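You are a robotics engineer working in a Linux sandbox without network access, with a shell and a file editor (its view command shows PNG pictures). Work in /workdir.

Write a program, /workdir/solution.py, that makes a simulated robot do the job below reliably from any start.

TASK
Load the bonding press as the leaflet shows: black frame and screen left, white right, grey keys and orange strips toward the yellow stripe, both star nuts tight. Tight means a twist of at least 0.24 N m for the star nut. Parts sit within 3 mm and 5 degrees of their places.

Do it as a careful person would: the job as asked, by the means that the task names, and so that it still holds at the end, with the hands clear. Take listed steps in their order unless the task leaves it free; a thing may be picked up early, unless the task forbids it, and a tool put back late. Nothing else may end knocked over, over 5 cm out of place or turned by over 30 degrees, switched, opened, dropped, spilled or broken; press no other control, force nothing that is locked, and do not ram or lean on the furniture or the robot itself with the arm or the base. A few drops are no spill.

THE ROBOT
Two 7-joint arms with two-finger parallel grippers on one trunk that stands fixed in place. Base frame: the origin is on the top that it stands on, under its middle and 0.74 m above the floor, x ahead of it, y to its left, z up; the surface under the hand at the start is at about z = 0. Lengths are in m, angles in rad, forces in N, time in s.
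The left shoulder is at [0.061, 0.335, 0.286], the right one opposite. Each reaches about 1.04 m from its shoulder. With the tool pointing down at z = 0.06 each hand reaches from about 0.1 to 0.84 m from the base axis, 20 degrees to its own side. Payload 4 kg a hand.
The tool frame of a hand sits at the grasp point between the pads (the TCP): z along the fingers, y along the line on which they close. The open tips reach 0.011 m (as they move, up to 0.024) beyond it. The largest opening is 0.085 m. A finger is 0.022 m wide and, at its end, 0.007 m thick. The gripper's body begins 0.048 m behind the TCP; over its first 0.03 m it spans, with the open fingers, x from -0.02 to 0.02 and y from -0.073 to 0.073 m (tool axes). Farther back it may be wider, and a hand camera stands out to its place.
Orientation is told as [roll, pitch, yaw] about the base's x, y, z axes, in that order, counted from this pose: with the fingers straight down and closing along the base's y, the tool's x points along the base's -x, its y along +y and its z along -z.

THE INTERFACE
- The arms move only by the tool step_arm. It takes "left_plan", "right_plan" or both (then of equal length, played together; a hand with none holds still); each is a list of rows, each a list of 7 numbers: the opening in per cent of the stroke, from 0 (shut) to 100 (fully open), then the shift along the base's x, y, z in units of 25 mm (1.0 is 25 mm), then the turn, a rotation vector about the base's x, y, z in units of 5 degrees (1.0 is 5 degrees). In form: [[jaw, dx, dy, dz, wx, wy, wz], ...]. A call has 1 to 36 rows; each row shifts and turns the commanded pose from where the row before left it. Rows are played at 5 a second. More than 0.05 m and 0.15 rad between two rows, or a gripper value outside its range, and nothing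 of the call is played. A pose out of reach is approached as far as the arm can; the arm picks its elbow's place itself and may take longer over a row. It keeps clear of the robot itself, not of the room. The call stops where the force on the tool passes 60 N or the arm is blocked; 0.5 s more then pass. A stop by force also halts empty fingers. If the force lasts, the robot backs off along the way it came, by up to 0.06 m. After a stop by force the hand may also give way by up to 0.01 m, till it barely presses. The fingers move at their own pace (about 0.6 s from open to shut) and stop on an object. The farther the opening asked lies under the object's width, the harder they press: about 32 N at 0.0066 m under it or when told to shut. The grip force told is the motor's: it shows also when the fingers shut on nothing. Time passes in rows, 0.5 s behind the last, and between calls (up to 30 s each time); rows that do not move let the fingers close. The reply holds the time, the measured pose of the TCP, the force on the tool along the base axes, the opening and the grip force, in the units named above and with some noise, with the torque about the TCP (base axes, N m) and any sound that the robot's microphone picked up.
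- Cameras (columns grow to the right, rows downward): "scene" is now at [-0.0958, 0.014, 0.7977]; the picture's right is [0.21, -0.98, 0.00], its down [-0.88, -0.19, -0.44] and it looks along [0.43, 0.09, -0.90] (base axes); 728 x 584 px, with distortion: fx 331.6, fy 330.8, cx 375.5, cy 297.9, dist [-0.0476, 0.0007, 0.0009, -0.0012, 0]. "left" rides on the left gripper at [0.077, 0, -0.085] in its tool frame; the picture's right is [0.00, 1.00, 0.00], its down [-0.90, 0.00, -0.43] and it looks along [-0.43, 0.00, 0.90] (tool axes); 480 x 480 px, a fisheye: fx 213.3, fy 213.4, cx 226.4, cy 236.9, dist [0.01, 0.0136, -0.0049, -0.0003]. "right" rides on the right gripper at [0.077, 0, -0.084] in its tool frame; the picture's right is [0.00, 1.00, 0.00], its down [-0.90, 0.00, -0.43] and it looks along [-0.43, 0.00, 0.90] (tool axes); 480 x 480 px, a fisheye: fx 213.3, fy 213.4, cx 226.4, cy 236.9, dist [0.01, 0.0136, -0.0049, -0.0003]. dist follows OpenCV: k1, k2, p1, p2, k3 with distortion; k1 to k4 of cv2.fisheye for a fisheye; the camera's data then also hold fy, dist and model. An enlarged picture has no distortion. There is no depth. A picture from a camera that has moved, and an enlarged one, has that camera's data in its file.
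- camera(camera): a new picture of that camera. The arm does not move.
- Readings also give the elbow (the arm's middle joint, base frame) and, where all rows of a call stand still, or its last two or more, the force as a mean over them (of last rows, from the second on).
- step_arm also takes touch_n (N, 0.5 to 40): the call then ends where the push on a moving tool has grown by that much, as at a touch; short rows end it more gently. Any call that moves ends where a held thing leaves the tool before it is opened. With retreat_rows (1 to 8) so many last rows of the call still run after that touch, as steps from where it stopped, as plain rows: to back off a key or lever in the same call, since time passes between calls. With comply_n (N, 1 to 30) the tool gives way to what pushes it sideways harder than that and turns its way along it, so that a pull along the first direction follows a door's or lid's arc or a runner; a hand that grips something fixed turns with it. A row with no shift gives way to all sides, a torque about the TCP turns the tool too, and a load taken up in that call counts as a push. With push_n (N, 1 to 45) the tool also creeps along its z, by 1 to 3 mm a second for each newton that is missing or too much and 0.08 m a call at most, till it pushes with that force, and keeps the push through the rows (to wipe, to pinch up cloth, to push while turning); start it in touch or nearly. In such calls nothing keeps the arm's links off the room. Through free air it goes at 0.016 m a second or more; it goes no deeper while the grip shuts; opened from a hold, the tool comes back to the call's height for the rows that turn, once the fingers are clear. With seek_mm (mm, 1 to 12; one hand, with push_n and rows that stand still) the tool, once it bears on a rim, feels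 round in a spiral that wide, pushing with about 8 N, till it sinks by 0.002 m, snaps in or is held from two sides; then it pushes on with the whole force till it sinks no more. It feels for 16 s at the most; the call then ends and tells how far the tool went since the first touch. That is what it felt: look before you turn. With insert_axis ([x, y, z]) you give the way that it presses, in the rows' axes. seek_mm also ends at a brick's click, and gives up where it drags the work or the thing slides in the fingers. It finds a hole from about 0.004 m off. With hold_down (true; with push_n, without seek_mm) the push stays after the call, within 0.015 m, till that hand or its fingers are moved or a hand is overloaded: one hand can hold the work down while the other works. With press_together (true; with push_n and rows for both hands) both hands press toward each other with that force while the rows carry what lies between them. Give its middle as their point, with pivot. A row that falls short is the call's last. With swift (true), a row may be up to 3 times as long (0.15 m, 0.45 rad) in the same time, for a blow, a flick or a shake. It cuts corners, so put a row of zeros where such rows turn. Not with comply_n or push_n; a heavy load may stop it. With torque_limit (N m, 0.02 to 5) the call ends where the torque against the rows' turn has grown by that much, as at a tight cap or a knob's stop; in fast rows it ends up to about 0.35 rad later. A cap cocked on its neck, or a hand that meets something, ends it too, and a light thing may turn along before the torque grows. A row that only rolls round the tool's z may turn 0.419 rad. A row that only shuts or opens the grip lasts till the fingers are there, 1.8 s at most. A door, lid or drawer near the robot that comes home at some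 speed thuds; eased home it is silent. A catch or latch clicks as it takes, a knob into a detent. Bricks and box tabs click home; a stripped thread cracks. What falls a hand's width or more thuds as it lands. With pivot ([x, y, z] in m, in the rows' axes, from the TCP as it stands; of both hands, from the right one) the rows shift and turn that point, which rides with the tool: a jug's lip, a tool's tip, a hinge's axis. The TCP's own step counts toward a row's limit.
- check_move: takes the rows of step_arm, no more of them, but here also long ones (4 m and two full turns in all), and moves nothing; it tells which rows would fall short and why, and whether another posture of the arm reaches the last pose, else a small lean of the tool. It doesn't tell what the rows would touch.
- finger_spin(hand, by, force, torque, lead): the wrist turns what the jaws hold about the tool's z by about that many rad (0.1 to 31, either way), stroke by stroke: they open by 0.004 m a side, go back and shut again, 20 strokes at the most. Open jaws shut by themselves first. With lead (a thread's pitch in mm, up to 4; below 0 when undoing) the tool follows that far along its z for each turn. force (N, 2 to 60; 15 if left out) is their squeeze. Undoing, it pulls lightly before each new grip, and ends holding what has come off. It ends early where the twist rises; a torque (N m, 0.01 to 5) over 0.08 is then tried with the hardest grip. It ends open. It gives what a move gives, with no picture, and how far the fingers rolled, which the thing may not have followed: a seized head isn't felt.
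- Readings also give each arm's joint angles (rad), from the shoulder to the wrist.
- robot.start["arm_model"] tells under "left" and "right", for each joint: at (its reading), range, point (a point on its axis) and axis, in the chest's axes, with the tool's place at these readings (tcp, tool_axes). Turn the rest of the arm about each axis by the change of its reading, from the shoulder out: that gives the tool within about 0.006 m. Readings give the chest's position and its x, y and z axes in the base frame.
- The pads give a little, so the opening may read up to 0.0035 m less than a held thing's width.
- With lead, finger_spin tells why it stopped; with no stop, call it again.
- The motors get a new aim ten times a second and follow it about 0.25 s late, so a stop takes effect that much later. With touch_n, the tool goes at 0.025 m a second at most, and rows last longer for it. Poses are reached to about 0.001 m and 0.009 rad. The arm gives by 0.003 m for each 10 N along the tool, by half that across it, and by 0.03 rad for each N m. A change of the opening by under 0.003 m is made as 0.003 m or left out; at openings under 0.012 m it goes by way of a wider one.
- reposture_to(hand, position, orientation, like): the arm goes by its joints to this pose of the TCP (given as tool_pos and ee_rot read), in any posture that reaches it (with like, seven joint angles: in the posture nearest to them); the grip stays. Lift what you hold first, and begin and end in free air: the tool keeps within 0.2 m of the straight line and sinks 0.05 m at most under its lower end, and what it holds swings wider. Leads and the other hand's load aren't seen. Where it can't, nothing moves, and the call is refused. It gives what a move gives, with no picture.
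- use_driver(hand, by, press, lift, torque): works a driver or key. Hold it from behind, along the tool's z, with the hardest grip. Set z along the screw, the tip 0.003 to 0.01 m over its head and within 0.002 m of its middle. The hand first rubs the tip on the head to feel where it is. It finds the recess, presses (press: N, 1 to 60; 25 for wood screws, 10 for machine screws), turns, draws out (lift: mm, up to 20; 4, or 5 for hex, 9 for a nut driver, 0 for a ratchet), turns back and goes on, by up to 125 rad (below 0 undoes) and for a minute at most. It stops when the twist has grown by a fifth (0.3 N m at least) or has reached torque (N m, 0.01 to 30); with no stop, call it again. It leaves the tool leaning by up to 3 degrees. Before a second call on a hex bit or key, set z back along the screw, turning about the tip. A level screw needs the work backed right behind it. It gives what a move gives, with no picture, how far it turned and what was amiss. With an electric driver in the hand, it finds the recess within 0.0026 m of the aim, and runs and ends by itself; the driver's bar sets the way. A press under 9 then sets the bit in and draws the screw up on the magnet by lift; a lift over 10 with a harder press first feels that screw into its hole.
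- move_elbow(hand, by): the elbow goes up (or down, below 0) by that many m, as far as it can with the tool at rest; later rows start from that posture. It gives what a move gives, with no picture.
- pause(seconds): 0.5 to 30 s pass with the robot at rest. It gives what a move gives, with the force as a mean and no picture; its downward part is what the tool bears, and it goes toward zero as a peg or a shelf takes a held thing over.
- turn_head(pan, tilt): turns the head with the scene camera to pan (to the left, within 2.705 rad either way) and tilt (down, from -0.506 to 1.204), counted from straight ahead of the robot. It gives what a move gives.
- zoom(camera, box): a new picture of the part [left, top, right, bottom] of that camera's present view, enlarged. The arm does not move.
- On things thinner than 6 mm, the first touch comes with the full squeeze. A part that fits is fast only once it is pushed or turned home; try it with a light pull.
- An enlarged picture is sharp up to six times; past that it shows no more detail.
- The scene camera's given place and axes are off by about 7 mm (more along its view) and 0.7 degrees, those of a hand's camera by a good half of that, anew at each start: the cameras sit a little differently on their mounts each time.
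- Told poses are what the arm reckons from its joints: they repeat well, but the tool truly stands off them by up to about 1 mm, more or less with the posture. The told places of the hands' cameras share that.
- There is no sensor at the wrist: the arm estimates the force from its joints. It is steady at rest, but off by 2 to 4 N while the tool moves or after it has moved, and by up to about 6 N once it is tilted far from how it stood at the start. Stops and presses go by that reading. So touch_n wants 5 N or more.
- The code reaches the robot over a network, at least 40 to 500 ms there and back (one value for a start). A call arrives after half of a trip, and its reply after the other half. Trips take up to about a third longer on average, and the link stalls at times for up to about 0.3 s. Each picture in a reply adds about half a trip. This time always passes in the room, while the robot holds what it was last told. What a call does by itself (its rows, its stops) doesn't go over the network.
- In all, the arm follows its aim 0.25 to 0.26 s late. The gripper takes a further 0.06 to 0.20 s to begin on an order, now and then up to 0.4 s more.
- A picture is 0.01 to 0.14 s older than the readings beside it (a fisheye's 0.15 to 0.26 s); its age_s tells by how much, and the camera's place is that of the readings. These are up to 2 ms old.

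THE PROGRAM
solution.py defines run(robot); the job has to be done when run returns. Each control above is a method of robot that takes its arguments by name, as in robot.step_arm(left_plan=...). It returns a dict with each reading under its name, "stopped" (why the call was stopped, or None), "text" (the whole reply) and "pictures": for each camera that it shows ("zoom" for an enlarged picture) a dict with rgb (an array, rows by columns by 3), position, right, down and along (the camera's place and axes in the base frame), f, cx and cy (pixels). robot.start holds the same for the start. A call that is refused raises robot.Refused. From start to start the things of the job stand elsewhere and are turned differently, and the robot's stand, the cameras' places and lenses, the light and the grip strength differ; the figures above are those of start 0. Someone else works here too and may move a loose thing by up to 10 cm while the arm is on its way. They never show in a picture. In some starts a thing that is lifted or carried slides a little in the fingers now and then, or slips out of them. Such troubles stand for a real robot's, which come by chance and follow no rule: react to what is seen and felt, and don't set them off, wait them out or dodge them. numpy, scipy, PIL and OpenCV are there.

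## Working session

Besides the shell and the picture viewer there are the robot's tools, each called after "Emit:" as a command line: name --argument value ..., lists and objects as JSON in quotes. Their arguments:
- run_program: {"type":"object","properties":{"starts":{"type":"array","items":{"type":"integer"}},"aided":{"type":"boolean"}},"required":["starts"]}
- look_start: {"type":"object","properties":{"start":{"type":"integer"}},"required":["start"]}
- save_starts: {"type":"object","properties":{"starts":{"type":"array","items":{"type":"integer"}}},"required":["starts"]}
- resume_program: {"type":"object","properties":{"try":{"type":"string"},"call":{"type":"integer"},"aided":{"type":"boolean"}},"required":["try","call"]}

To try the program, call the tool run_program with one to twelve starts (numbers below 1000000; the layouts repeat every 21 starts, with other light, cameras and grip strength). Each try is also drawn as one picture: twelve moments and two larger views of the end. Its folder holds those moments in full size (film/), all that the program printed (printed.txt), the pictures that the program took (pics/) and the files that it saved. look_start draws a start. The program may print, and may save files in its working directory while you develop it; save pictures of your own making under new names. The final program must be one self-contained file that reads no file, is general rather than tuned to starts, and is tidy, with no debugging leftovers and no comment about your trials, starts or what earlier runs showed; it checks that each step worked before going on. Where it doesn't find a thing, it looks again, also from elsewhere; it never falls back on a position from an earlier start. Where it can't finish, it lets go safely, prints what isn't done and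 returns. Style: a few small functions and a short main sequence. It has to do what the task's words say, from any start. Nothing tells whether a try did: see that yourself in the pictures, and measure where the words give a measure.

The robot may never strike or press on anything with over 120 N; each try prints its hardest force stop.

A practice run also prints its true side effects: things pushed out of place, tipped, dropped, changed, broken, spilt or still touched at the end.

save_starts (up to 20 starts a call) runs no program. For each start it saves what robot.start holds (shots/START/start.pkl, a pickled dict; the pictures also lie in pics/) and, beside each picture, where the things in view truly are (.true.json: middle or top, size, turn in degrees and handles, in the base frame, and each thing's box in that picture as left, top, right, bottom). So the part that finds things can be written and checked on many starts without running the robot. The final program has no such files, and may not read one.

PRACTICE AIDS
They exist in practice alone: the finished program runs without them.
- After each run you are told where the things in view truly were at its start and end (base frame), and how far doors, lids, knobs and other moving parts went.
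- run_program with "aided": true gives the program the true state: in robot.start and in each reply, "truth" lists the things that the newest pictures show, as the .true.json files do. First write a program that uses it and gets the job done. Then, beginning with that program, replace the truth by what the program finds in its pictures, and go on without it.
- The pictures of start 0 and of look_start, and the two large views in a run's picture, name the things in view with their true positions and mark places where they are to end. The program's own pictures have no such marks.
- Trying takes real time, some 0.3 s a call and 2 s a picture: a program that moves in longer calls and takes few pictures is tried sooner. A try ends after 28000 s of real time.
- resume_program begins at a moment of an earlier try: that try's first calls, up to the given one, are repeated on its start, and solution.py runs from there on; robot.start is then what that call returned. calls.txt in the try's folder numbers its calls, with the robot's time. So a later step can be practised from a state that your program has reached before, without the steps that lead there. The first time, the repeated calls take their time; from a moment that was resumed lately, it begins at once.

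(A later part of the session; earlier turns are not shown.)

```bash
cd /workdir && sed -n 290,545p src/e_job.py; cat dev.py show.sh lg.py
```

```text
    bench.use(arm)
    arm.opening = min(kind.width + 24, STROKE)
    if not arm.travel(raised(part.T @ plan.grip, 75)):
        return "missed"
    for clear in (kind.hull[:, 2].max() - kind.tips + 8, 0):
        if abs(part.T[2, 3]) < 5 and lean(part.T) < 1:
            part.T = level(part.T, 0)
        if not look_at(bench, arm, part):
            return "gone"
        if apart(part.T, expected) > 12:
            return "moved"
        if clear:
            arm.opening = kind.width + 10
            if not arm.line(raised(part.T @ plan.grip, clear), 4, touch_n=12):
                return "missed"
    return "there"


def lower(arm, goal):
    """Lowers the empty hand. Tells whether it got to the goal."""
    arm.line(raised(goal, arm.aim[2, 3] - goal[2, 3] - 2))
    for push in (9, 14):
        if arm.T[2, 3] - goal[2, 3] > .7:
            arm.line(goal, 1.5, touch_n=push)
    return arm.T[2, 3] - goal[2, 3] < 2.5


def grasp(arm, kind, goal):
    """Tells whether the part was got between the fingers."""
    if not lower(arm, goal):
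        return False
    arm.jaws(kind.width - kind.pinch)
    if arm.holds(kind):
        return True
    arm.jaws(kind.width + 10)
    return False


def drag(bench, part, plan):
    """Slides a part over the bench under the shut fingers. Tells whether the hand went all the way."""
    arm, goal = plan.arm, bench.press @ plan.place
    arm.jaws(0)
    done = lower(arm, part.T @ plan.grip) and arm.line(raised(arm.T, -4), 1)
    if done:
        arm.line(raised(goal @ plan.grip, arm.aim[2, 3] - (goal @ plan.grip)[2, 3]), 2)
        part.T = level(arm.T @ inv(plan.grip), 0)
    arm.line(raised(arm.aim, 30), 5)
    return done


def in_hand(arm, kind, held):
    """Measures how the part lies in the fingers. Gives its pose in the tool's frame, and the pictures."""
    T = arm.T @ held
    outline = surround(kind, T, 20)
    if kind is BAR:
        outline = apply(T @ pose(np.sign(held[0, 0]) * 110), corners((-40, 40, -30, 30, 0, 12)))
    views = [arm.view(zoom=outline), arm.view()]
    shifts = [(x, 0, z, 0, pitch) for x, z, pitch in itertools.product((0, 6, -6), (0, -4), (0, 6, -6, 14, -14))][1:]
    leeway = (8, .7, 1.5, 4 if kind is NUT else .7, 4, .7)
    T, match = first_good(lambda T: fit(views if kind is BAR else views[:1], kind, T, leeway), T, shifts)
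    return inv(arm.T) @ T if match > .45 else held, views


def sight(bench, arm, views):
    """The press as this arm sees it from where it is now."""
    for view in views:
        view.solids = bench.solids() + hand_solid(arm.T, arm.width)
    model = PRESS_WITH_MOULDS if len(bench.seated(MOULD)) == 2 else PRESS
    T, match = fit(views, model, bench.press, (1.5, 1.5, .5, .4, .05, .05), 2.5)
    return T if match > .25 else bench.press


def bear_down(arm, goal, slack):
    """Lowers the tool until it bears, and wriggles under a light push if that comes too soon.
    Tells whether it got within the slack of the goal."""
    arm.line(raised(goal, -2), 1, touch_n=9)
    if arm.T[2, 3] - goal[2, 3] > slack - .7:
        pushed = raised(goal, arm.T[2, 3] - goal[2, 3] - 3)
        arm.play([pushed, *(pose(2 * np.cos(a), 2 * np.sin(a)) @ pushed for a in np.arange(0, 8, .5)), pushed])
        arm.line(raised(goal, -2), 1, touch_n=9)
    return arm.T[2, 3] - goal[2, 3] < slack


def set_in(bench, arm, part, place):
    """Carries the held part over a place in the press's frame and lowers it until it bears.
    Tells whether it went down as far as it should."""
    kind, held = part.kind, inv(arm.T) @ part.T
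    down = arm.travel(raised(bench.press @ place @ inv(held), kind.entry + 22), 100 + arm.T[2, 3] - part.T[2, 3])
    for nudge in ((0, 0), (0, 0), (1, 0), (-1, 0), (0, 1), (0, -1)) if down else ():
        for clear in (5, 2):
            if not arm.holds(kind):
                return False
            held, views = in_hand(arm, kind, held)
            part.T = arm.T @ held
            goal = sight(bench, arm, views) @ place @ pose(*nudge) @ inv(held)
            arm.line(raised(goal, kind.entry + clear), 5)
        down = bear_down(arm, goal, kind.entry - 5 if kind is NUT and place[2, 3] > PLATE else 2.5)
        if down:
            break
        arm.line(raised(goal, kind.entry + 8), 5)
    part.T = arm.T @ held
    return down


def let_go(arm, kind):
    arm.jaws(kind.width + 8)
    arm.line(raised(arm.aim, 25), 5)
    arm.opening = min(kind.width + 24, STROKE)
    arm.line(raised(arm.aim, 35))


def carry(bench, part, plan):
    """Sets a held part down as planned, or else back where it was. Tells whether it went as planned."""
    arm, origin = plan.arm, inv(bench.press) @ part.T
    done = set_in(bench, arm, part, plan.place)
    if not done and arm.holds(part.kind) and not set_in(bench, arm, part, origin) and arm.holds(part.kind):
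        arm.line(raised(arm.aim, -part.T[2, 3]), 2, touch_n=9)
    return done


# ---------------------------------------------------------------- the steps

PITCH, TWIST = 1.25, .45                # of the studs' thread in mm; in N m, to which the nuts are tightened
SIDES = {1: "left", -1: "right", 0: "across"}
FRAMES, SCREENS = (BLACK_FRAME, WHITE_FRAME), (BLACK_SCREEN, WHITE_SCREEN)
STEPS = [(MOULD, 1), (MOULD, -1), (BLACK_FRAME, 1), (WHITE_FRAME, -1), (BLACK_SCREEN, 1), (WHITE_SCREEN, -1),
         (PAD, 1), (PAD, -1), (BLOCK, 1), (BLOCK, -1), (BAR, 0), (NUT, 1), (NUT, -1)]


def seat_of(bench, kind, side):
    """A part's place in the press's frame. A screen follows its frame."""
    if kind in SCREENS:
        return next(level(frame.offset, kind.seat) for frame in bench.seated(*FRAMES) if frame.side == side)
    return pose(0, side * (POST if kind is NUT else NEST), kind.seat, 90 * (kind is BAR))


def resists(arm, nut):
    """Turns the nut on with the hardest grip. Tells whether the fingers slid over it instead."""
    def look():
        view = arm.view(zoom=surround(NUT, nut.T, 15))
        fits = [fit([view], NUT, nut.T @ pose(yaw=yaw), (3, 3, 3, 10, .2, .2)) for yaw in range(0, 60, 12)]
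        nut.T, match = max(fits, key=lambda f: f[1])
        return unpose(nut.T)[3] if match > .4 else np.nan

    arm.opening = NUT.width + 14
    arm.line(arm.aim @ pose(yaw=-arm.sign * np.degrees(arm.joints[6]) * .9))
    before = look()
    for _ in range(3):
        arm.jaws(0)
        gripped = arm.holds(NUT)
        turned = arm.play([arm.aim @ pose(yaw=yaw) for yaw in range(2, 31, 2)])
        arm.jaws(NUT.width + 14)
        before, moved = look(), before
        if gripped and turned and abs(wrap(before - moved, 60)) < 5:
            return True
    return False


def tighten(arm, nut):
    """Runs the nut down its stud. Tells whether it is tight."""
    nut.T = level(nut.T, NUT.seat)
    for call in range(6):
        arm.take(arm.robot.finger_spin(hand=arm.name, by=31, force=15, torque=TWIST, lead=PITCH))
        if (arm.reply["stopped"] or call > 2) and resists(arm, nut):
            return True
    return False


def inspect(bench, arm, part, place):
    """Looks at a part that was let go. Gives "seated", "astray" or "gone"."""
    view = look_at(bench, arm, part)
    if not view:
        return "gone"
    turn = unpose(inv(bench.press @ place) @ part.T)[3]
    part.T = part.T @ pose(yaw=wrap(turn, part.kind.turn) - turn)
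    part.offset = inv(sight(bench, arm, [view, arm.view()])) @ part.T
    off = unpose(inv(place) @ part.offset)
    true = part.kind is NUT or abs(off[3]) < 3 and norm(off[4:]) < 2
    return "seated" if true and norm(off[:2]) < 2.2 and abs(off[2]) < 2.5 else "astray"


def move(bench, part, plan, place):
    """One leg of a part's way. Gives "seated" once it is in its place, or what came of it instead."""
    arm, kind = plan.arm, part.kind
    outcome = approach(bench, part, plan)
    if outcome != "there":
        return outcome
    if plan.drag:
        return "moved" if drag(bench, part, plan) else "missed"
    if not grasp(arm, kind, part.T @ plan.grip):
        return "missed"
    threaded = carry(bench, part, plan) and kind is NUT and apart(plan.place, place) < 1
    tight = threaded and tighten(arm, part)
    let_go(arm, kind)
    outcome = inspect(bench, arm, part, place)
    if threaded and not (tight and outcome == "seated"):
        raise GiveUp("a nut doesn't get tight on the bar")
    return outcome


def install(bench, kind, side):
    """Brings one part to its place on the left (1) or right (-1) side of the press."""
    place = seat_of(bench, kind, side)
    part = max(bench.loose(kind) or [search(bench, kind)], key=lambda part: side * part.T[1, 3])
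    failed = []
    for _ in range(12):
        plan, origin = route(bench, part, place, failed), part.T
        outcome = move(bench, part, plan, place)
        if outcome == "seated":
            part.side, part.T = side, bench.press @ place
            if abs(origin[2, 3]) < 5 and kind is not NUT:
                bench.vacant += [level(origin, 0) @ pose(x) for x in ((0, -80, 80) if kind is BAR else (0,))]
            return
        if outcome == "gone":
            bench.parts.remove(part)
            part = search(bench, kind, plan.arm)
        elif outcome == "missed":
            failed.append(plan)
    raise GiveUp(f"the {kind.name} can't be brought to its place")


def prepare(bench):
    for arm in bench.arms:
        arm.line(pose(min(arm.T[0, 3], 400), arm.T[1, 3], 340) @ DOWN)
        arm.reposture(pose(320, arm.sign * 420, 300, 180) @ DOWN)
    bench.press = find_press(bench)
    for arm in bench.arms:
        calibrate(bench, arm)
    survey(bench, [kind for kind, _ in STEPS])
    bench.rests = [(level(part.T, 0), REST) for part in bench.parts if part.kind.store]


def withdraw(bench):
    """Sets down whatever is still held and takes both hands away."""
    for arm in bench.arms:
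        if arm.squeeze > 4 and arm.width > 10:
            arm.line(raised(arm.aim, 20 - arm.aim[2, 3]), 2, touch_n=9)
            arm.jaws(arm.width + 10)
    for arm in bench.arms:
        bench.park(arm)


def run(robot):
    bench, todo = Bench(robot), list(STEPS)
    try:
        prepare(bench)
        while todo:
            install(bench, *todo[0])
            todo.pop(0)
        print("The press is loaded and both nuts are tight.")
    except (GiveUp, robot.Refused) as reason:
        print(f"Stopped: {reason}. Not done:", ", ".join(f"{kind.name} ({SIDES[side]})" for kind, side in todo))
    withdraw(bench)
# ---- development logging (not part of the final program)
import pickle as _pk, time as _tm, traceback as _tb, sys as _sys
np.set_printoptions(precision=2, suppress=True, linewidth=200)
_L = {"pics": [], "fits": []}
_now = [0.0, 0]
class _Proxy:
    def __init__(s, r): s._r = r; s.start = r.start; s.Refused = r.Refused
    def __getattr__(s, n):
        f = getattr(s._r, n)
        def call(**kw):
            try: r = f(**kw)
            except s._r.Refused as e:
                print("   REFUSED", n, e); raise
            _now[1] += 1
            _now[0] = r.get("time_s", _now[0])
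            if n == "finger_spin":
                h = kw["hand"]; print("   SPIN", _now, r.get("fingers rolled"), r.get("strokes"), r[h + "_tool_pos"], r[h + "_joint angles"], r[h + "_torque"], r["stopped"])
            elif r.get("stopped") and "as much as was asked" not in r["stopped"]: print("   STOP", _now, n, r["stopped"][:230])
            elif r.get("stopped"):
                h = "left" if "left_plan" in kw else "right"; print("      touch", _now, kw.get("touch_n"), r["stopped"][:18], "of", len(kw[h + "_plan"]), "z", r[h + "_tool_pos"][2], r[h + "_wrist_force"], _sys._getframe(3).f_code.co_name)
            _last[0] = r
            if r.get("truth") and n in ("camera", "zoom"): _truth[0] = r["truth"]
            for k in r:
                if "sound" in k or "heard" in k: print("   SOUND", _now, n, k, r[k])
                
            return r
        return call
_truth = [[]]
def _true(kind, T):
    w = kind.name.split()
    c = [t for t in _truth[0] if all(x in t["name"] for x in w) and "rest" not in t["name"] and "leaflet" not in t["name"]]
    if not c: return "truth ?"
    t = min(c, key=lambda t: norm(np.array(t["centre"]) * 1000 - T[:3, 3]))
    return f"truth {np.rint(np.array(t['centre']) * 1000).astype(int)} {t['yaw']} t{t['tilt']}"
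_KEYS = set(); _last = [None]
_fit0 = fit
def fit(views, kind, start, leeway=FLAT, reach=5):
    T, q = _fit0(views, kind, start, leeway, reach)
    for v in views:
        if not hasattr(v, "idx"):
            v.idx = len(_L["pics"])
            _L["pics"].append(dict(lens={**v.lens, "rgb": cv2.imencode(".jpg", v.lens["rgb"], [1, 96, cv2.IMWRITE_JPEG_SAMPLING_FACTOR, cv2.IMWRITE_JPEG_SAMPLING_FACTOR_444])[1]}, T=v.T, solids=v.solids, call=_now[1]))
    f = _sys._getframe(1); who = []
    while f and len(who) < 4: who.append(f.f_code.co_name); f = f.f_back
    _L["fits"].append(dict(v=[v.idx for v in views], kind=kind.name, start=start, leeway=leeway, reach=reach, T=T, q=q, who=who, call=_now[1]))
    return T, q
def _show(x):
    if isinstance(x, np.ndarray) and x.shape == (4, 4): return str(unpose(x))
    if isinstance(x, Plan): return f"<{x.arm.name} cost {x.cost:.0f} grip {unpose(x.grip @ DOWN)} to {unpose(x.place)[:4]}{' DRAG' * x.drag}>"
    if isinstance(x, Part): return f"<{x.kind.name} {unpose(x.T)}>"
    if isinstance(x, (Kind, Arm)): return x.name
    if isinstance(x, (list, tuple)): return "[" + ", ".join(map(_show, x)) + "]"
    if isinstance(x, View): return "view"
    return str(x)
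def _trace(name, args=(), q=False):
    f = globals().get(name)
    if f is None: return
    def g(*a, **k):
        n = len(_L["fits"])
        r = f(*a, **k)
        qs = " q=%.2f/%d #%d" % (max(x["q"] for x in _L["fits"][n:]), len(_L["fits"]) - n, _L["fits"][-1]["v"][0]) if q and len(_L["fits"]) > n else ""
        if name == "inspect": qs += " " + _true(a[2].kind, a[2].T) + ("" if a[2].offset is None else " lies " + _show(inv(a[3]) @ a[2].offset))
        if name == "look_at": qs += " " + _true(a[2].kind, a[2].T)
        if name == "resists": qs += " " + _true(NUT, a[1].T) + " " + str([round(float(unpose(f["T"])[3] % 60), 1) for f in _L["fits"][n:] if f["q"] > .55])
        if name == "bear_down": qs += " short %.1f" % (a[0].T[2, 3] - a[1][2, 3])
        if not (name == "detect" and not r): print(f" [{_now[1]}] {name}", *[_show(a[i]) for i in args], "->", _show(r) + qs)
        return r
    globals()[name] = g
for _n, _a, _q in [("detect", (1, 2), 1), ("route", (1,), 0), ("look_at", (2,), 1), ("approach", (), 0), ("grasp", (), 0), ("drag", (), 0), ("in_hand", (), 1), ("sight", (), 1), ("set_in", (), 0), ("search", (1,), 0), ("inspect", (), 0), ("bear_down", (), 0), ("resists", (), 1)]: _trace(_n, _a, _q)
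_cal0 = calibrate
def calibrate(bench, arm):
    m = arm.mount; _cal0(bench, arm); print("calibrated", arm.name, unpose(inv(m) @ arm.mount), unpose(bench.press), [round(float(f["q"]), 2) for f in _L["fits"][-6:]])
_jaws0 = Arm.jaws
def _jaws(s, o):
    tq = s.reply[s.name + "_torque"][2]; _jaws0(s, o); print(f"      jaws {o:.0f}: width {s.width:.1f} squeeze {s.squeeze:.1f} z {s.T[2,3]:.1f} F", s.reply[s.name + "_wrist_force"], "tq before", tq)
Arm.jaws = _jaws
_L["states"] = {}
_inst0 = install
def install(bench, kind, side):
    _L["states"][_now[1]] = dict(step=STEPS.index((kind, side)), press=bench.press, mounts=[a.mount for a in bench.arms], aims=[a.aim for a in bench.arms], openings=[a.opening for a in bench.arms],
        parts=[{**vars(p), "kind": p.kind.name} for p in bench.parts], start={k: bench.robot.start[k] for k in ("arm_model", "pictures")},
        extra={k: v for k, v in vars(bench).items() if k not in ("robot", "arms", "press", "parts", "fixed")})
    print("==", kind.name, side, "at call", _now)
    _inst0(bench, kind, side)
def _restore(robot, run, call):
    import glob
    st = _pk.load(open(glob.glob(f"/workdir/runs/{run}*/log.pkl")[0], "rb"))["states"][call]
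    robot.start = {**robot.start, **st["start"]}
    _now[1] = call
    bench = Bench(robot); kinds = {k.name: k for k, _ in STEPS}
    bench.press = st["press"]; bench.parts = [Part(**{**p, "kind": kinds[p["kind"]]}) for p in st["parts"]]
    vars(bench).update(st["extra"])
    for a, m, aim, o in zip(bench.arms, st["mounts"], st["aims"], st["openings"]): a.mount, a.aim, a.opening = m, aim, o
    return bench, st["step"]
_B = []
_prep0 = prepare
def prepare(bench):
    _B.append(bench); _prep0(bench)
def _after(robot): pass
_run0 = run
def run(robot):
    t = _tm.time(); _KEYS.update(robot.start)
    robot = _Proxy(robot)
    try: _run0(robot); _after(robot)
    except Exception: print("CRASH", _tb.format_exc())
    _pk.dump(_L, open("log.pkl", "wb"))
    print("END", _now, "real %.0f s" % (_tm.time() - t), "cpu %.0f" % _tm.process_time())
    print("\n" * 1500)
#!/bin/bash
# show.sh run [pattern]
for d in $(ls -d runs/$1 2>/dev/null || ls -d runs/$1*); do echo "### $d"; grep -v '^$' $d/printed.txt | grep -E "${2:-.}" | cut -c1-${3:-230}; done
import pickle, sys, cv2, numpy as np
from core import *
import core
np.set_printoptions(precision=2, suppress=True, linewidth=200)
KINDS={k.name:k for k in vars(core).values() if isinstance(k,Kind)}
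def load(run):
    import glob
    d=sorted(glob.glob(f'runs/{run}*'))[0]
    return pickle.load(open(d+'/log.pkl','rb'))
def getview(L,i):
    p=L['pics'][i]
    return View({**p['lens'],'rgb':cv2.imdecode(p['lens']['rgb'],1)},p['T'],p['solids'])
def overlay(v,items,s=2,gain=1.0):
    im=cv2.resize(np.clip(v.lens['rgb']*gain,0,255).astype(np.uint8),None,fx=s,fy=s,interpolation=cv2.INTER_CUBIC)
    for kind,T in items:
        e=find_edges(v,kind,T,.6)
        if e is None: continue
        pts,ac,off,sc,st=e
        uv=v.project(apply(T,pts))
        for (u,w),o,c,t in zip(uv,off,sc,st):
            ok=abs(o)<max(.8,.3*c) and t>kind.contrast*.7
            cv2.circle(im,(int(round((u+.5)*s-.5)),int(round((w+.5)*s-.5))),1,(0,255,0) if ok else (255,0,255),-1)
    return im
def best(L,i):
    out={}
    for f in L['fits']:
        if i in f['v'] and (f['kind'] not in out or f['q']>out[f['kind']]['q']): out[f['kind']]=f
    return out
def tile(ims,cols,name):
    h=max(i.shape[0] for i in ims); w=max(i.shape[1] for i in ims)
    rows=(len(ims)+cols-1)//cols
    M=np.zeros((rows*h,cols*w,3),np.uint8)
    for k,im in enumerate(ims): M[k//cols*h:k//cols*h+im.shape[0],k%cols*w:k%cols*w+im.shape[1]]=im
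    cv2.imwrite('view/'+name+'.png',M[...,::-1])
if __name__=='__main__':
    run,name,cols,s,ov=sys.argv[1:6]; L=load(run); ims=[]
    for i in map(int,sys.argv[6:]):
        v=getview(L,i); b=best(L,i)
        im=overlay(v,[(KINDS[k],f['T']) for k,f in b.items()] if int(ov) else [],float(s))
        cv2.putText(im,f"#{i} "+" ".join(f"{k} {f['q']:.2f}" for k,f in b.items())[:50],(5,16),0,.5,(255,255,0),1)
        ims.append(im)
    tile(ims,int(cols),name)
```

```bash
cd /workdir && ./show.sh 016_start1 . 200 | sed -n 1,20p; ./show.sh 016_start1 . 210 | awk '/== black screen/,/== pad 1/' | head -120
```

```text
### runs/016_start1
 [9] detect None press -> [[265.36 142.48  -8.03  -0.68  -0.01   0.04]] q=0.98/7 #1
calibrated left [-1.78  7.7  -4.26  0.08  0.12  0.25] [257.89 149.81   0.    -0.53   0.     0.  ] [0.85, 0.71, 0.93, 0.67, 0.97, 0.67]
calibrated right [ 1.58  1.13 -8.06 -0.05 -0.07 -0.09] [258.71 149.3    0.     0.6    0.     0.  ] [0.92, 0.71, 0.91, 0.69, 0.86, 0.71]
 [38] detect left mould -> [[ 215.28 -332.09   -2.01  155.34   -0.01   -0.04], [202.24 633.45  -0.46 146.53  -0.02  -0.01]] q=0.88/9 #10
 [40] detect left black frame -> [[188.11 382.43  12.44   4.76  -0.04   0.  ]] q=1.00/6 #11
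 [42] detect left white frame -> [[ 180.12  476.88   12.53 -175.28   -0.03    0.01]] q=0.94/6 #12
 [44] detect left black screen -> [[ 327.48  488.62   13.63 -175.3     0.     -0.  ]] q=0.90/6 #13
 [46] detect left white screen -> [[335.28 394.71  13.64   4.74  -0.    -0.  ]] q=1.00/6 #14
 [50] detect left pad -> [[ 175.95 -136.55   12.11    3.74   -0.      0.05], [168.37 -41.63  11.23   3.7    0.     0.05]] q=0.94/8 #16
 [54] detect left block -> [[ 368.01 -193.09   -1.99  170.79    0.53   -3.94], [351.23 -61.35  -0.92 167.4    0.     0.  ]] q=1.00/8 #18
 [64] detect left nut -> [[454.07 499.25  -1.74  -0.29   0.    -0.  ]] q=0.99/10 #23
 [74] detect right nut -> [[ 482.56 -157.84   -2.06   17.61   -0.      0.01]] q=0.90/8 #27
 [127] detect left bar -> [[242.52 516.66  -5.23   5.54  -1.83   8.46]] q=0.64/7 #47
== mould 1 at call [177.4, 127]
 [127] route <mould [202.24 633.45  -0.46 146.53  -0.02  -0.01]> -> <left cost 5 grip [  3.45  -0.    23.46 180.   -10.     0.  ] to [ 0. 52. 16.  0.]>
 [131] look_at <mould [201.35 632.05  -0.07 146.49  -0.08  -0.02]> -> view q=0.91/1 #48 truth [201 632  14] -123.0 t0
 [134] look_at <mould [201.54 632.23   0.09 146.53   0.01  -0.05]> -> view q=0.93/1 #49 truth [201 632  14] -123.0 t0
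 [134] approach -> there
      jaws 48: width 56.1 squeeze 25.2 z 24.3 F [0.2, 1.2, 0.5] tq before 0.35
== black screen 1 at call [384.1, 259]
 [259] route <black screen [ 327.48  488.62   13.63 -175.3     0.     -0.  ]> -> <left cost 13 grip [ 1.75  0.   20.95  0.    5.    0.  ] to [-0.26 52.1  29.    0.14]>
 [265] look_at <black screen [ 326.71  488.41   13.49 -175.25    0.02   -0.  ]> -> view q=0.90/1 #80 truth [327 489  16] 95.0 t0
 [268] look_at <black screen [ 326.99  488.24   13.91 -175.25   -0.01   -0.  ]> -> view q=0.97/1 #81 truth [327 489  16] 95.0 t0
 [268] approach -> there
      jaws 51: width 55.2 squeeze 19.4 z 35.5 F [-0.3, -0.1, 0.7] tq before 0.17
 [271] grasp -> True
 [279] in_hand -> [[ -0.48   0.32  21.62 179.5    5.16 180.  ], [view, view]] q=0.90/1 #82
 [279] sight -> [257.65 150.19  -0.05  -0.53  -0.     0.01] q=0.67/1 #82
 [284] in_hand -> [[ -0.22   0.22  21.51 179.49   5.08 179.99], [view, view]] q=0.92/1 #84
 [284] sight -> [257.66 150.27  -0.18  -0.5   -0.01  -0.01] q=0.66/1 #84
      touch [433.8, 286] 9 stopped in row 20  of 20 z 0.0521 [-0.3, 1.7, 1.4] bear_down
   STOP [436.1, 287] step_arm stopped in row 8 (left hand): the held thing left the tool; the commanded pose is now the measured one
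   STOP [437.7, 288] step_arm stopped in row 3 (left hand): the held thing left the tool; the commanded pose is now the measured one
 [288] bear_down -> False short 3.8
   STOP [439.1, 289] step_arm stopped in row 3 (left hand): the held thing left the tool; the commanded pose is now the measured one
 [289] set_in -> False
      jaws 63: width 62.7 squeeze 0.1 z 65.4 F [0.5, 1.4, 0.5] tq before 0.15
 [294] look_at <black screen [257.78 201.07  43.27  -0.82 -12.36   0.23]> -> view q=0.63/54 #86 truth [258 201  31] -90.0 t0
 [296] sight -> [257.7  150.19  -0.21  -0.47   0.     0.02] q=0.69/1 #86
 [296] inspect -> astray truth [258 201  31] -90.0 t0 lies [ -0.09  -1.2   14.47  -0.48 -12.36   0.21]
 [296] route <black screen [257.78 201.07  43.27  -0.82 -12.36   0.23]> -> <right cost 3 grip [ 0.    0.   20.06  0.   -0.    0.  ] to [-0.26 52.1  29.    0.14]>
 [302] look_at <black screen [258.23 203.27  40.63   1.78  -9.34   5.19]> -> view q=0.61/54 #88 truth [258 201  31] -90.0 t0
 [305] look_at <black screen [259.43 202.95  38.84   1.46 -11.06   3.61]> -> view q=0.60/54 #89 truth [258 201  31] -90.0 t0
 [305] approach -> there
      jaws 51: width 51.3 squeeze 0.1 z 58.0 F [0.6, -1.2, 1.3] tq before 0.29
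      jaws 65: width 65.1 squeeze 0.0 z 57.9 F [0.7, -1.1, 1.4] tq before 0.29
 [309] grasp -> False
 [309] route <black screen [259.43 202.95  38.84   1.46 -11.06   3.61]> -> <right cost 7 grip [  0.     0.    20.06 180.    -0.     0.  ] to [-0.26 52.1  29.    0.14]>
 [314] look_at <black screen [257.9  198.76  28.55   0.86  -0.1   -0.  ]> -> view q=0.68/2 #90 truth [258 201  31] -90.0 t0
 [317] look_at <black screen [257.25 199.03  28.01   0.81  -0.02   0.  ]> -> view q=0.80/2 #91 truth [258 201  31] -90.0 t0
 [317] approach -> there
      jaws 51: width 55.2 squeeze 18.7 z 50.6 F [0.7, -0.8, 2.4] tq before -0.06
 [320] grasp -> True
 [327] in_hand -> [[ -0.56   1.52  22.36  -0.14   0.27 179.92], [view, view]] q=0.91/1 #92
 [327] sight -> [258.41 148.18  -0.36   0.7   -0.     0.01] q=0.72/1 #92
 [332] in_hand -> [[ -0.64   1.54  22.47  -0.18   0.13 179.97], [view, view]] q=0.86/1 #94
 [332] sight -> [258.15 147.79  -0.35   0.68  -0.01   0.02] q=0.67/1 #94
   STOP [513.4, 333] step_arm stopped in row 1 (right hand): the held thing left the tool; the commanded pose is now the measured one
      touch [524.8, 336] 9 stopped in row 4 ( of 4 z 0.0534 [1.2, -1.1, 2.7] bear_down
 [336] bear_down -> True short 2.3
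 [336] set_in -> True
      jaws 63: width 62.4 squeeze 0.0 z 54.0 F [1.2, -0.9, 0.0] tq before 0.27
 [341] look_at <black screen [258.32 201.35  28.26   0.76  -0.05   0.01]> -> view q=0.77/2 #96 truth [259 203  31] -90.0 t0
 [343] sight -> [258.53 148.5   -0.69   0.75  -0.01   0.  ] q=0.68/1 #96
 [343] inspect -> seated truth [259 203  31] -90.0 t0 lies [ 0.74  0.74 -0.05 -0.13 -0.04  0.01]
== white screen -1 at call [532.6, 343]
 [343] route <white screen [335.28 394.71  13.64   4.74  -0.    -0.  ]> -> <left cost 3 grip [  0.     0.    20.06 180.    -0.     0.  ] to [  0.3  -52.09  29.    -0.16]>
 [349] look_at <white screen [335.45 394.73  13.98   4.77  -0.01  -0.  ]> -> view q=1.00/1 #98 truth [336 395  16] -85.0 t0
 [352] look_at <white screen [335.43 394.64  13.81   4.73  -0.02  -0.01]> -> view q=0.97/1 #99 truth [336 395  16] -85.0 t0
 [352] approach -> there
      jaws 51: width 55.2 squeeze 17.4 z 34.1 F [0.5, 0.7, 1.4] tq before 0.19
 [355] grasp -> True
 [362] in_hand -> [[   0.74    0.46   20.36    0.27   -0.24 -179.85], [view, view]] q=0.90/1 #100
 [362] sight -> [258.43 150.36   0.09  -0.44   0.     0.01] q=0.81/1 #100
 [367] in_hand -> [[   0.86    0.47   20.29    0.31   -0.2  -179.75], [view, view]] q=0.94/1 #102
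 [367] sight -> [258.48 150.04   0.1   -0.49  -0.     0.  ] q=0.74/1 #102
      touch [574.5, 369] 9 stopped in row 19  of 19 z 0.0508 [0.0, 2.0, 2.1] bear_down
 [369] bear_down -> True short 1.4
 [369] set_in -> True
      jaws 63: width 63.3 squeeze 0.0 z 50.7 F [0.3, 2.1, 1.1] tq before 0.27
 [374] look_at <white screen [259.15  98.16  29.41  -0.72  -0.06  -0.01]> -> view q=0.94/1 #104 truth [259  99  32] -90.0 t1
 [376] sight -> [258.64 149.91   0.41  -0.55   0.     0.  ] q=0.79/1 #104
 [376] inspect -> seated truth [259  99  32] -90.0 t1 lies [ 0.72  0.35  0.   -0.01 -0.06 -0.01]
== pad 1 at call [582.5, 376]
```

```bash
cd /workdir && ./show.sh 016_start1 . 210 | awk '/== block 1/,/END/' | head -150; ls runs/016_start1
```

```text
== block 1 at call [688.9, 444]
 [444] route <block [351.23 -61.35  -0.92 167.4    0.     0.  ]> -> <right cost 2 grip [ 0.    0.   33.53  0.   -0.    0.  ] to [  0.   52.   37.8 180. ]>
 [451] look_at <block [353.68 -57.48  -1.44 168.57   0.04   0.  ]> -> view q=0.99/1 #122 truth [355 -56  10] -102.0 t0
 [454] look_at <block [352.89 -57.8   -0.61 168.69   0.08  -0.  ]> -> view q=0.96/1 #123 truth [355 -56  10] -102.0 t0
 [454] approach -> there
      jaws 16: width 24.0 squeeze 28.2 z 33.4 F [0.4, -1.0, 0.2] tq before 0.13
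 [457] grasp -> True
 [464] in_hand -> [[  -0.49    1.06   33.67  179.95   -0.11 -179.91], [view, view]] q=0.76/1 #124
 [464] sight -> [258.52 148.56  -0.79   0.9   -0.    -0.  ] q=0.70/1 #124
 [469] in_hand -> [[  -0.51    1.27   33.51  179.66   -0.28 -179.99], [view, view]] q=0.83/1 #126
 [469] sight -> [258.53 148.54  -0.68   0.76   0.    -0.01] q=0.68/1 #126
 [471] bear_down -> True short 0.3
 [471] set_in -> True
      jaws 32: width 31.5 squeeze 0.0 z 71.2 F [0.6, 0.0, 0.4] tq before 0.05
 [476] look_at <block [ 258.16  200.86   36.09 -178.86    0.02   -0.  ]> -> view q=0.96/1 #128 truth [259 202  48] -90.0 t0
 [478] sight -> [259.1  148.7   -1.05   0.83  -0.01  -0.01] q=0.71/1 #128
 [478] inspect -> seated truth [259 202  48] -90.0 t0 lies [-0.18  0.17 -0.65  0.3  -0.01  0.01]
== block -1 at call [742.1, 478]
 [478] route <block [ 368.01 -193.09   -1.99  170.79    0.53   -3.94]> -> <right cost 1 grip [ 0.    0.   33.53  0.   -0.    0.  ] to [  0.  -52.   37.8 180. ]>
 [483] look_at <block [ 371.37 -183.84   -2.06  170.58    0.03   -0.01]> -> view q=0.96/3 #130 truth [ 373 -182   10] -100.0 t0
 [486] look_at <block [ 371.37 -183.84    0.    170.58    0.      0.  ]> -> None q=0.00/54 #131 truth [ 316 -246   10] -98.0 t0
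 [486] approach -> gone
 [496] detect right block -> [[ 313.01 -250.48   -7.73  172.44   -0.02   -0.02]] q=0.96/25 #135
 [496] search block -> <block [ 313.01 -250.48   -7.73  172.44   -0.02   -0.02]>
 [496] route <block [ 313.01 -250.48   -7.73  172.44   -0.02   -0.02]> -> <right cost 3 grip [-2.09  0.   34.39  0.   -5.    0.  ] to [  0.  -52.   37.8 180. ]>
 [500] look_at <block [ 313.16 -247.69   -2.1   172.52    0.01    0.01]> -> view q=0.96/1 #136 truth [ 316 -246   10] -98.0 t0
 [503] look_at <block [ 313.14 -247.72   -0.7   172.61    1.12    0.14]> -> view q=0.99/2 #137 truth [ 316 -246   10] -98.0 t0
 [503] approach -> there
      jaws 16: width 24.0 squeeze 28.5 z 33.2 F [-0.5, -0.9, 1.4] tq before 0.07
 [506] grasp -> True
 [513] in_hand -> [[   2.38    1.17   32.95  179.61   -3.8  -179.85], [view, view]] q=0.79/1 #138
 [513] sight -> [256.9  149.18  -0.13   0.69  -0.01  -0.  ] q=0.78/1 #138
 [518] in_hand -> [[   2.42    1.25   32.84  179.53   -4.04 -179.88], [view, view]] q=0.80/1 #140
 [518] sight -> [257.04 148.97   0.03   0.72  -0.02  -0.01] q=0.79/1 #140
 [520] bear_down -> True short 0.6
 [520] set_in -> True
      jaws 32: width 31.5 squeeze 0.1 z 71.8 F [0.6, -1.6, 0.3] tq before 0.02
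 [525] look_at <block [ 256.77   96.54   36.15 -179.24    0.05    0.01]> -> view q=0.88/1 #142 truth [258  98  48] -90.0 t1
 [527] sight -> [257.63 148.89  -0.31   0.72  -0.01   0.01] q=0.73/1 #142
 [527] inspect -> seated truth [258  98  48] -90.0 t1 lies [-1.51 -0.33 -1.33  0.05 -0.04 -0.01]
== bar 0 at call [806.0, 527]
 [527] route <bar [242.52 516.66  -5.23   5.54  -1.83   8.46]> -> <left cost 62 grip [  6.22  -0.    31.58 180.   -15.     0.  ] to [  0.   0.  58. -90.]>
 [533] look_at <bar [242.52 516.66  -5.23   5.54  -1.83   8.46]> -> None q=0.47/54 #144 truth [363 168   6] -92.0 t0
 [533] approach -> gone
 [662] detect None bar -> [[370.4  159.27  -7.27  86.96  -0.01   0.01]] q=0.82/28 #200
 [662] search bar -> <bar [370.4  159.27  -7.27  86.96  -0.01   0.01]>
 [662] route <bar [370.4  159.27  -7.27  86.96  -0.01   0.01]> -> <left cost 0 grip [ 0.   0.  35.5  0.  -0.   0. ] to [129.28  -9.05  -7.27  86.37] DRAG>
 [666] look_at <bar [370.4  159.27  -7.27  86.96  -0.01   0.01]> -> None q=0.43/54 #201 truth [363 168   6] -92.0 t0
 [666] approach -> gone
 [798] detect None bar -> [[370.45 159.3   -7.33  86.96  -0.01   0.01]] q=0.80/26 #258
 [798] search bar -> <bar [370.45 159.3   -7.33  86.96  -0.01   0.01]>
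 [798] route <bar [370.45 159.3   -7.33  86.96  -0.01   0.01]> -> <left cost 0 grip [ 0.   0.  35.5  0.  -0.   0. ] to [129.34  -9.02  -7.33  86.36] DRAG>
 [802] look_at <bar [370.45 159.3   -7.33  86.96  -0.01   0.01]> -> None q=0.49/54 #259 truth [363 168   6] -92.0 t0
 [802] approach -> gone
 [928] detect None bar -> [[370.46 159.28  -7.32  86.96  -0.01   0.01]] q=0.81/26 #313
 [928] search bar -> <bar [370.46 159.28  -7.32  86.96  -0.01   0.01]>
 [928] route <bar [370.46 159.28  -7.32  86.96  -0.01   0.01]> -> <left cost 0 grip [ 0.   0.  35.5  0.  -0.   0. ] to [129.34  -9.03  -7.32  86.37] DRAG>
 [932] look_at <bar [370.46 159.28  -7.32  86.96  -0.01   0.01]> -> None q=0.49/54 #314 truth [363 168   6] -92.0 t0
 [932] approach -> gone
 [1067] detect None bar -> [[370.78 159.32  -7.88  86.96  -0.01   0.01]] q=0.82/28 #373
 [1067] search bar -> <bar [370.78 159.32  -7.88  86.96  -0.01   0.01]>
 [1067] route <bar [370.78 159.32  -7.88  86.96  -0.01   0.01]> -> <left cost 0 grip [ 0.   0.  35.5  0.  -0.   0. ] to [129.66  -9.    -7.88  86.37] DRAG>
 [1071] look_at <bar [370.78 159.32  -7.88  86.96  -0.01   0.01]> -> None q=0.43/54 #374 truth [363 168   6] -92.0 t0
 [1071] approach -> gone
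 [1098] detect left bar -> [[140.52  -8.7   15.61  94.12   0.39   4.1 ]] q=0.65/30 #386
 [1098] search bar -> <bar [140.52  -8.7   15.61  94.12   0.39   4.1 ]>
 [1098] route <bar [140.52  -8.7   15.61  94.12   0.39   4.1 ]> -> <right cost 9 grip [  0.     0.    27.03 180.    -0.     0.  ] to [ 0.  0. 58. 90.]>
 [1103] look_at <bar [140.52  -8.7   15.61  94.12   0.39   4.1 ]> -> None q=0.38/54 #387 truth [363 168   6] -92.0 t0
 [1103] approach -> gone
 [1129] detect left bar -> [[140.9   -9.68  15.41  93.97   0.2    3.96]] q=0.65/30 #398
 [1129] search bar -> <bar [140.9   -9.68  15.41  93.97   0.2    3.96]>
 [1129] route <bar [140.9   -9.68  15.41  93.97   0.2    3.96]> -> <right cost 8 grip [  0.     0.    27.03 180.    -0.     0.  ] to [ 0.  0. 58. 90.]>
 [1134] look_at <bar [140.9   -9.68  15.41  93.97   0.2    3.96]> -> None q=0.37/54 #399 truth [363 168   6] -92.0 t0
 [1134] approach -> gone
 [1162] detect left bar -> [[141.07  -9.07  15.11  94.18   0.38   4.09]] q=0.62/30 #411
 [1162] search bar -> <bar [141.07  -9.07  15.11  94.18   0.38   4.09]>
 [1162] route <bar [141.07  -9.07  15.11  94.18   0.38   4.09]> -> <right cost 8 grip [  0.     0.    27.03 180.    -0.     0.  ] to [ 0.  0. 58. 90.]>
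 [1167] look_at <bar [141.07  -9.07  15.11  94.18   0.38   4.09]> -> None q=0.37/54 #412 truth [363 168   6] -92.0 t0
 [1167] approach -> gone
 [1293] detect None bar -> [[370.64 159.33  -7.66  86.96  -0.01   0.01]] q=0.81/28 #466
 [1293] search bar -> <bar [370.64 159.33  -7.66  86.96  -0.01   0.01]>
 [1293] route <bar [370.64 159.33  -7.66  86.96  -0.01   0.01]> -> <left cost 0 grip [ 0.   0.  35.5  0.  -0.   0. ] to [129.52  -8.99  -7.66  86.37] DRAG>
 [1297] look_at <bar [370.64 159.33  -7.66  86.96  -0.01   0.01]> -> None q=0.51/54 #467 truth [363 168   6] -92.0 t0
 [1297] approach -> gone
 [1322] detect left bar -> [[140.14  -8.99  15.16  94.3    0.57   4.2 ]] q=0.63/28 #478
 [1322] search bar -> <bar [140.14  -8.99  15.16  94.3    0.57   4.2 ]>
 [1322] route <bar [140.14  -8.99  15.16  94.3    0.57   4.2 ]> -> <right cost 9 grip [  0.     0.    27.03 180.    -0.     0.  ] to [ 0.  0. 58. 90.]>
 [1327] look_at <bar [140.14  -8.99  15.16  94.3    0.57   4.2 ]> -> None q=0.39/54 #479 truth [363 168   6] -92.0 t0
 [1327] approach -> gone
 [1456] detect None bar -> [[370.67 159.37  -7.7   86.96  -0.01   0.01]] q=0.80/26 #534
 [1456] search bar -> <bar [370.67 159.37  -7.7   86.96  -0.01   0.01]>
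 [1456] route <bar [370.67 159.37  -7.7   86.96  -0.01   0.01]> -> <left cost 0 grip [ 0.   0.  35.5  0.  -0.   0. ] to [129.55  -8.95  -7.7   86.36] DRAG>
 [1460] look_at <bar [364.01 167.05  -4.05  87.23   2.19  -7.22]> -> view q=0.54/54 #535 truth [363 168   6] -92.0 t0
 [1463] look_at <bar [363.65 168.13   1.76  87.26  -0.42  -6.05]> -> view q=0.59/54 #536 truth [363 168   6] -92.0 t0
 [1463] approach -> there
      jaws 0: width 0.0 squeeze 21.0 z 47.6 F [-0.1, 0.4, -0.5] tq before 0.25
 [1469] drag -> True
 [1469] route <bar [387.63 142.91   0.    86.92   0.     0.  ]> -> <right cost 0 grip [  0.     0.    27.03 180.    -0.     0.  ] to [ 0.  0. 58. 90.]>
 [1475] look_at <bar [387.63 142.91   0.    86.92   0.     0.  ]> -> None q=0.46/54 #537 truth [387 143   6] -93.0 t0
 [1475] approach -> gone
 [1598] detect None bar -> [[395.53 134.34  -8.13  85.92  -0.02   0.  ]] q=0.96/24 #589
 [1598] search bar -> <bar [395.53 134.34  -8.13  85.92  -0.02   0.  ]>
Stopped: the bar can't be brought to its place. Not done: bar (across), nut (left), nut (right)
END [2142.5, 1598] real 963 s cpu 145
calls.txt
film
film.png
log.pkl
pics
printed.txt
solution.py
```

```bash
cd /workdir && python3 lg.py 016_start1 b1 3 1 0 201 535 536 537 200 386 && cat t3.py t4.py
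```

```text
from lg import *
runs={'010':(417,146,-85),'016_start1':(363,168,-92),'016_start13':(338,77,-90),'016_start16':(396,124,-74),'016_start19':(380,-131,-101),'007':(428,37,-88)}
D=[]
for r,(x,y,yaw) in runs.items():
    L=load(r); seen={}
    for f in L['fits']:
        if f['kind']!='bar' or len(f['v'])>1: continue
        true=apart(f['T'],pose(x,y))<18 and abs(wrap(unpose(f['T'])[3]-yaw,180))<4 and abs(f['T'][2,3])<15
        other=apart(f['T'],pose(x,y))>60 and 'detect' in f['who']
        if not(true or other): continue
        k=(f['v'][0],true)
        if k not in seen or f['q']>seen[k]['q']: seen[k]=f
    ks=sorted(seen)
    T=[k for k in ks if k[1]]; F=sorted([k for k in ks if not k[1]],key=lambda k:-seen[k]['q'])
    for k in (T[:14]+T[-3:] if len(T)>17 else T)+F[:8]:
        D.append(dict(run=r,i=k[0],true=k[1],pic=L['pics'][k[0]],f=seen[k]))
pickle.dump(D,open('view/bars.pkl','wb'))
from lg import *
D=pickle.load(open('view/bars.pkl','rb'))
def V(d): p=d['pic']; return View({**p['lens'],'rgb':cv2.imdecode(p['lens']['rgb'],1)},p['T'],p['solids'])
groups={'topE':rect(-137,137,-12,12,12,EITHER,step=8),'dark':rect(-137,137,-12,12,12,DARK,12,step=8),'blue':rect(-137,137,-12,12,12,(0,-1,1),12,step=8),'hole':ring(POST,0,5,12,DARK,20)+ring(-POST,0,5,12,DARK,20)}
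for d in D:
    v=V(d); T=level(d['f']['T']); s=f"{d['run'][-7:]} #{d['i']} {'T' if d['true'] else 'F'} q{d['f']['q']:.2f} {d['f']['who'][0][:6]} {v.lens.get('model','pin')[:4]} z{T[2,3]:.0f}"
    for n,e in groups.items():
        r=find_edges(v,Kind('x',e,BAR.boxes),T,.6)
        if r is None: s+=f' | {n} -'; continue
        ok=abs(r[2])<np.maximum(.8,.3*r[3]); s+=f" | {n} n{len(ok)} ok{ok.mean():.1f} {np.percentile(r[4],25):.2f}/{np.median(r[4]):.2f}"
    print(s)
```

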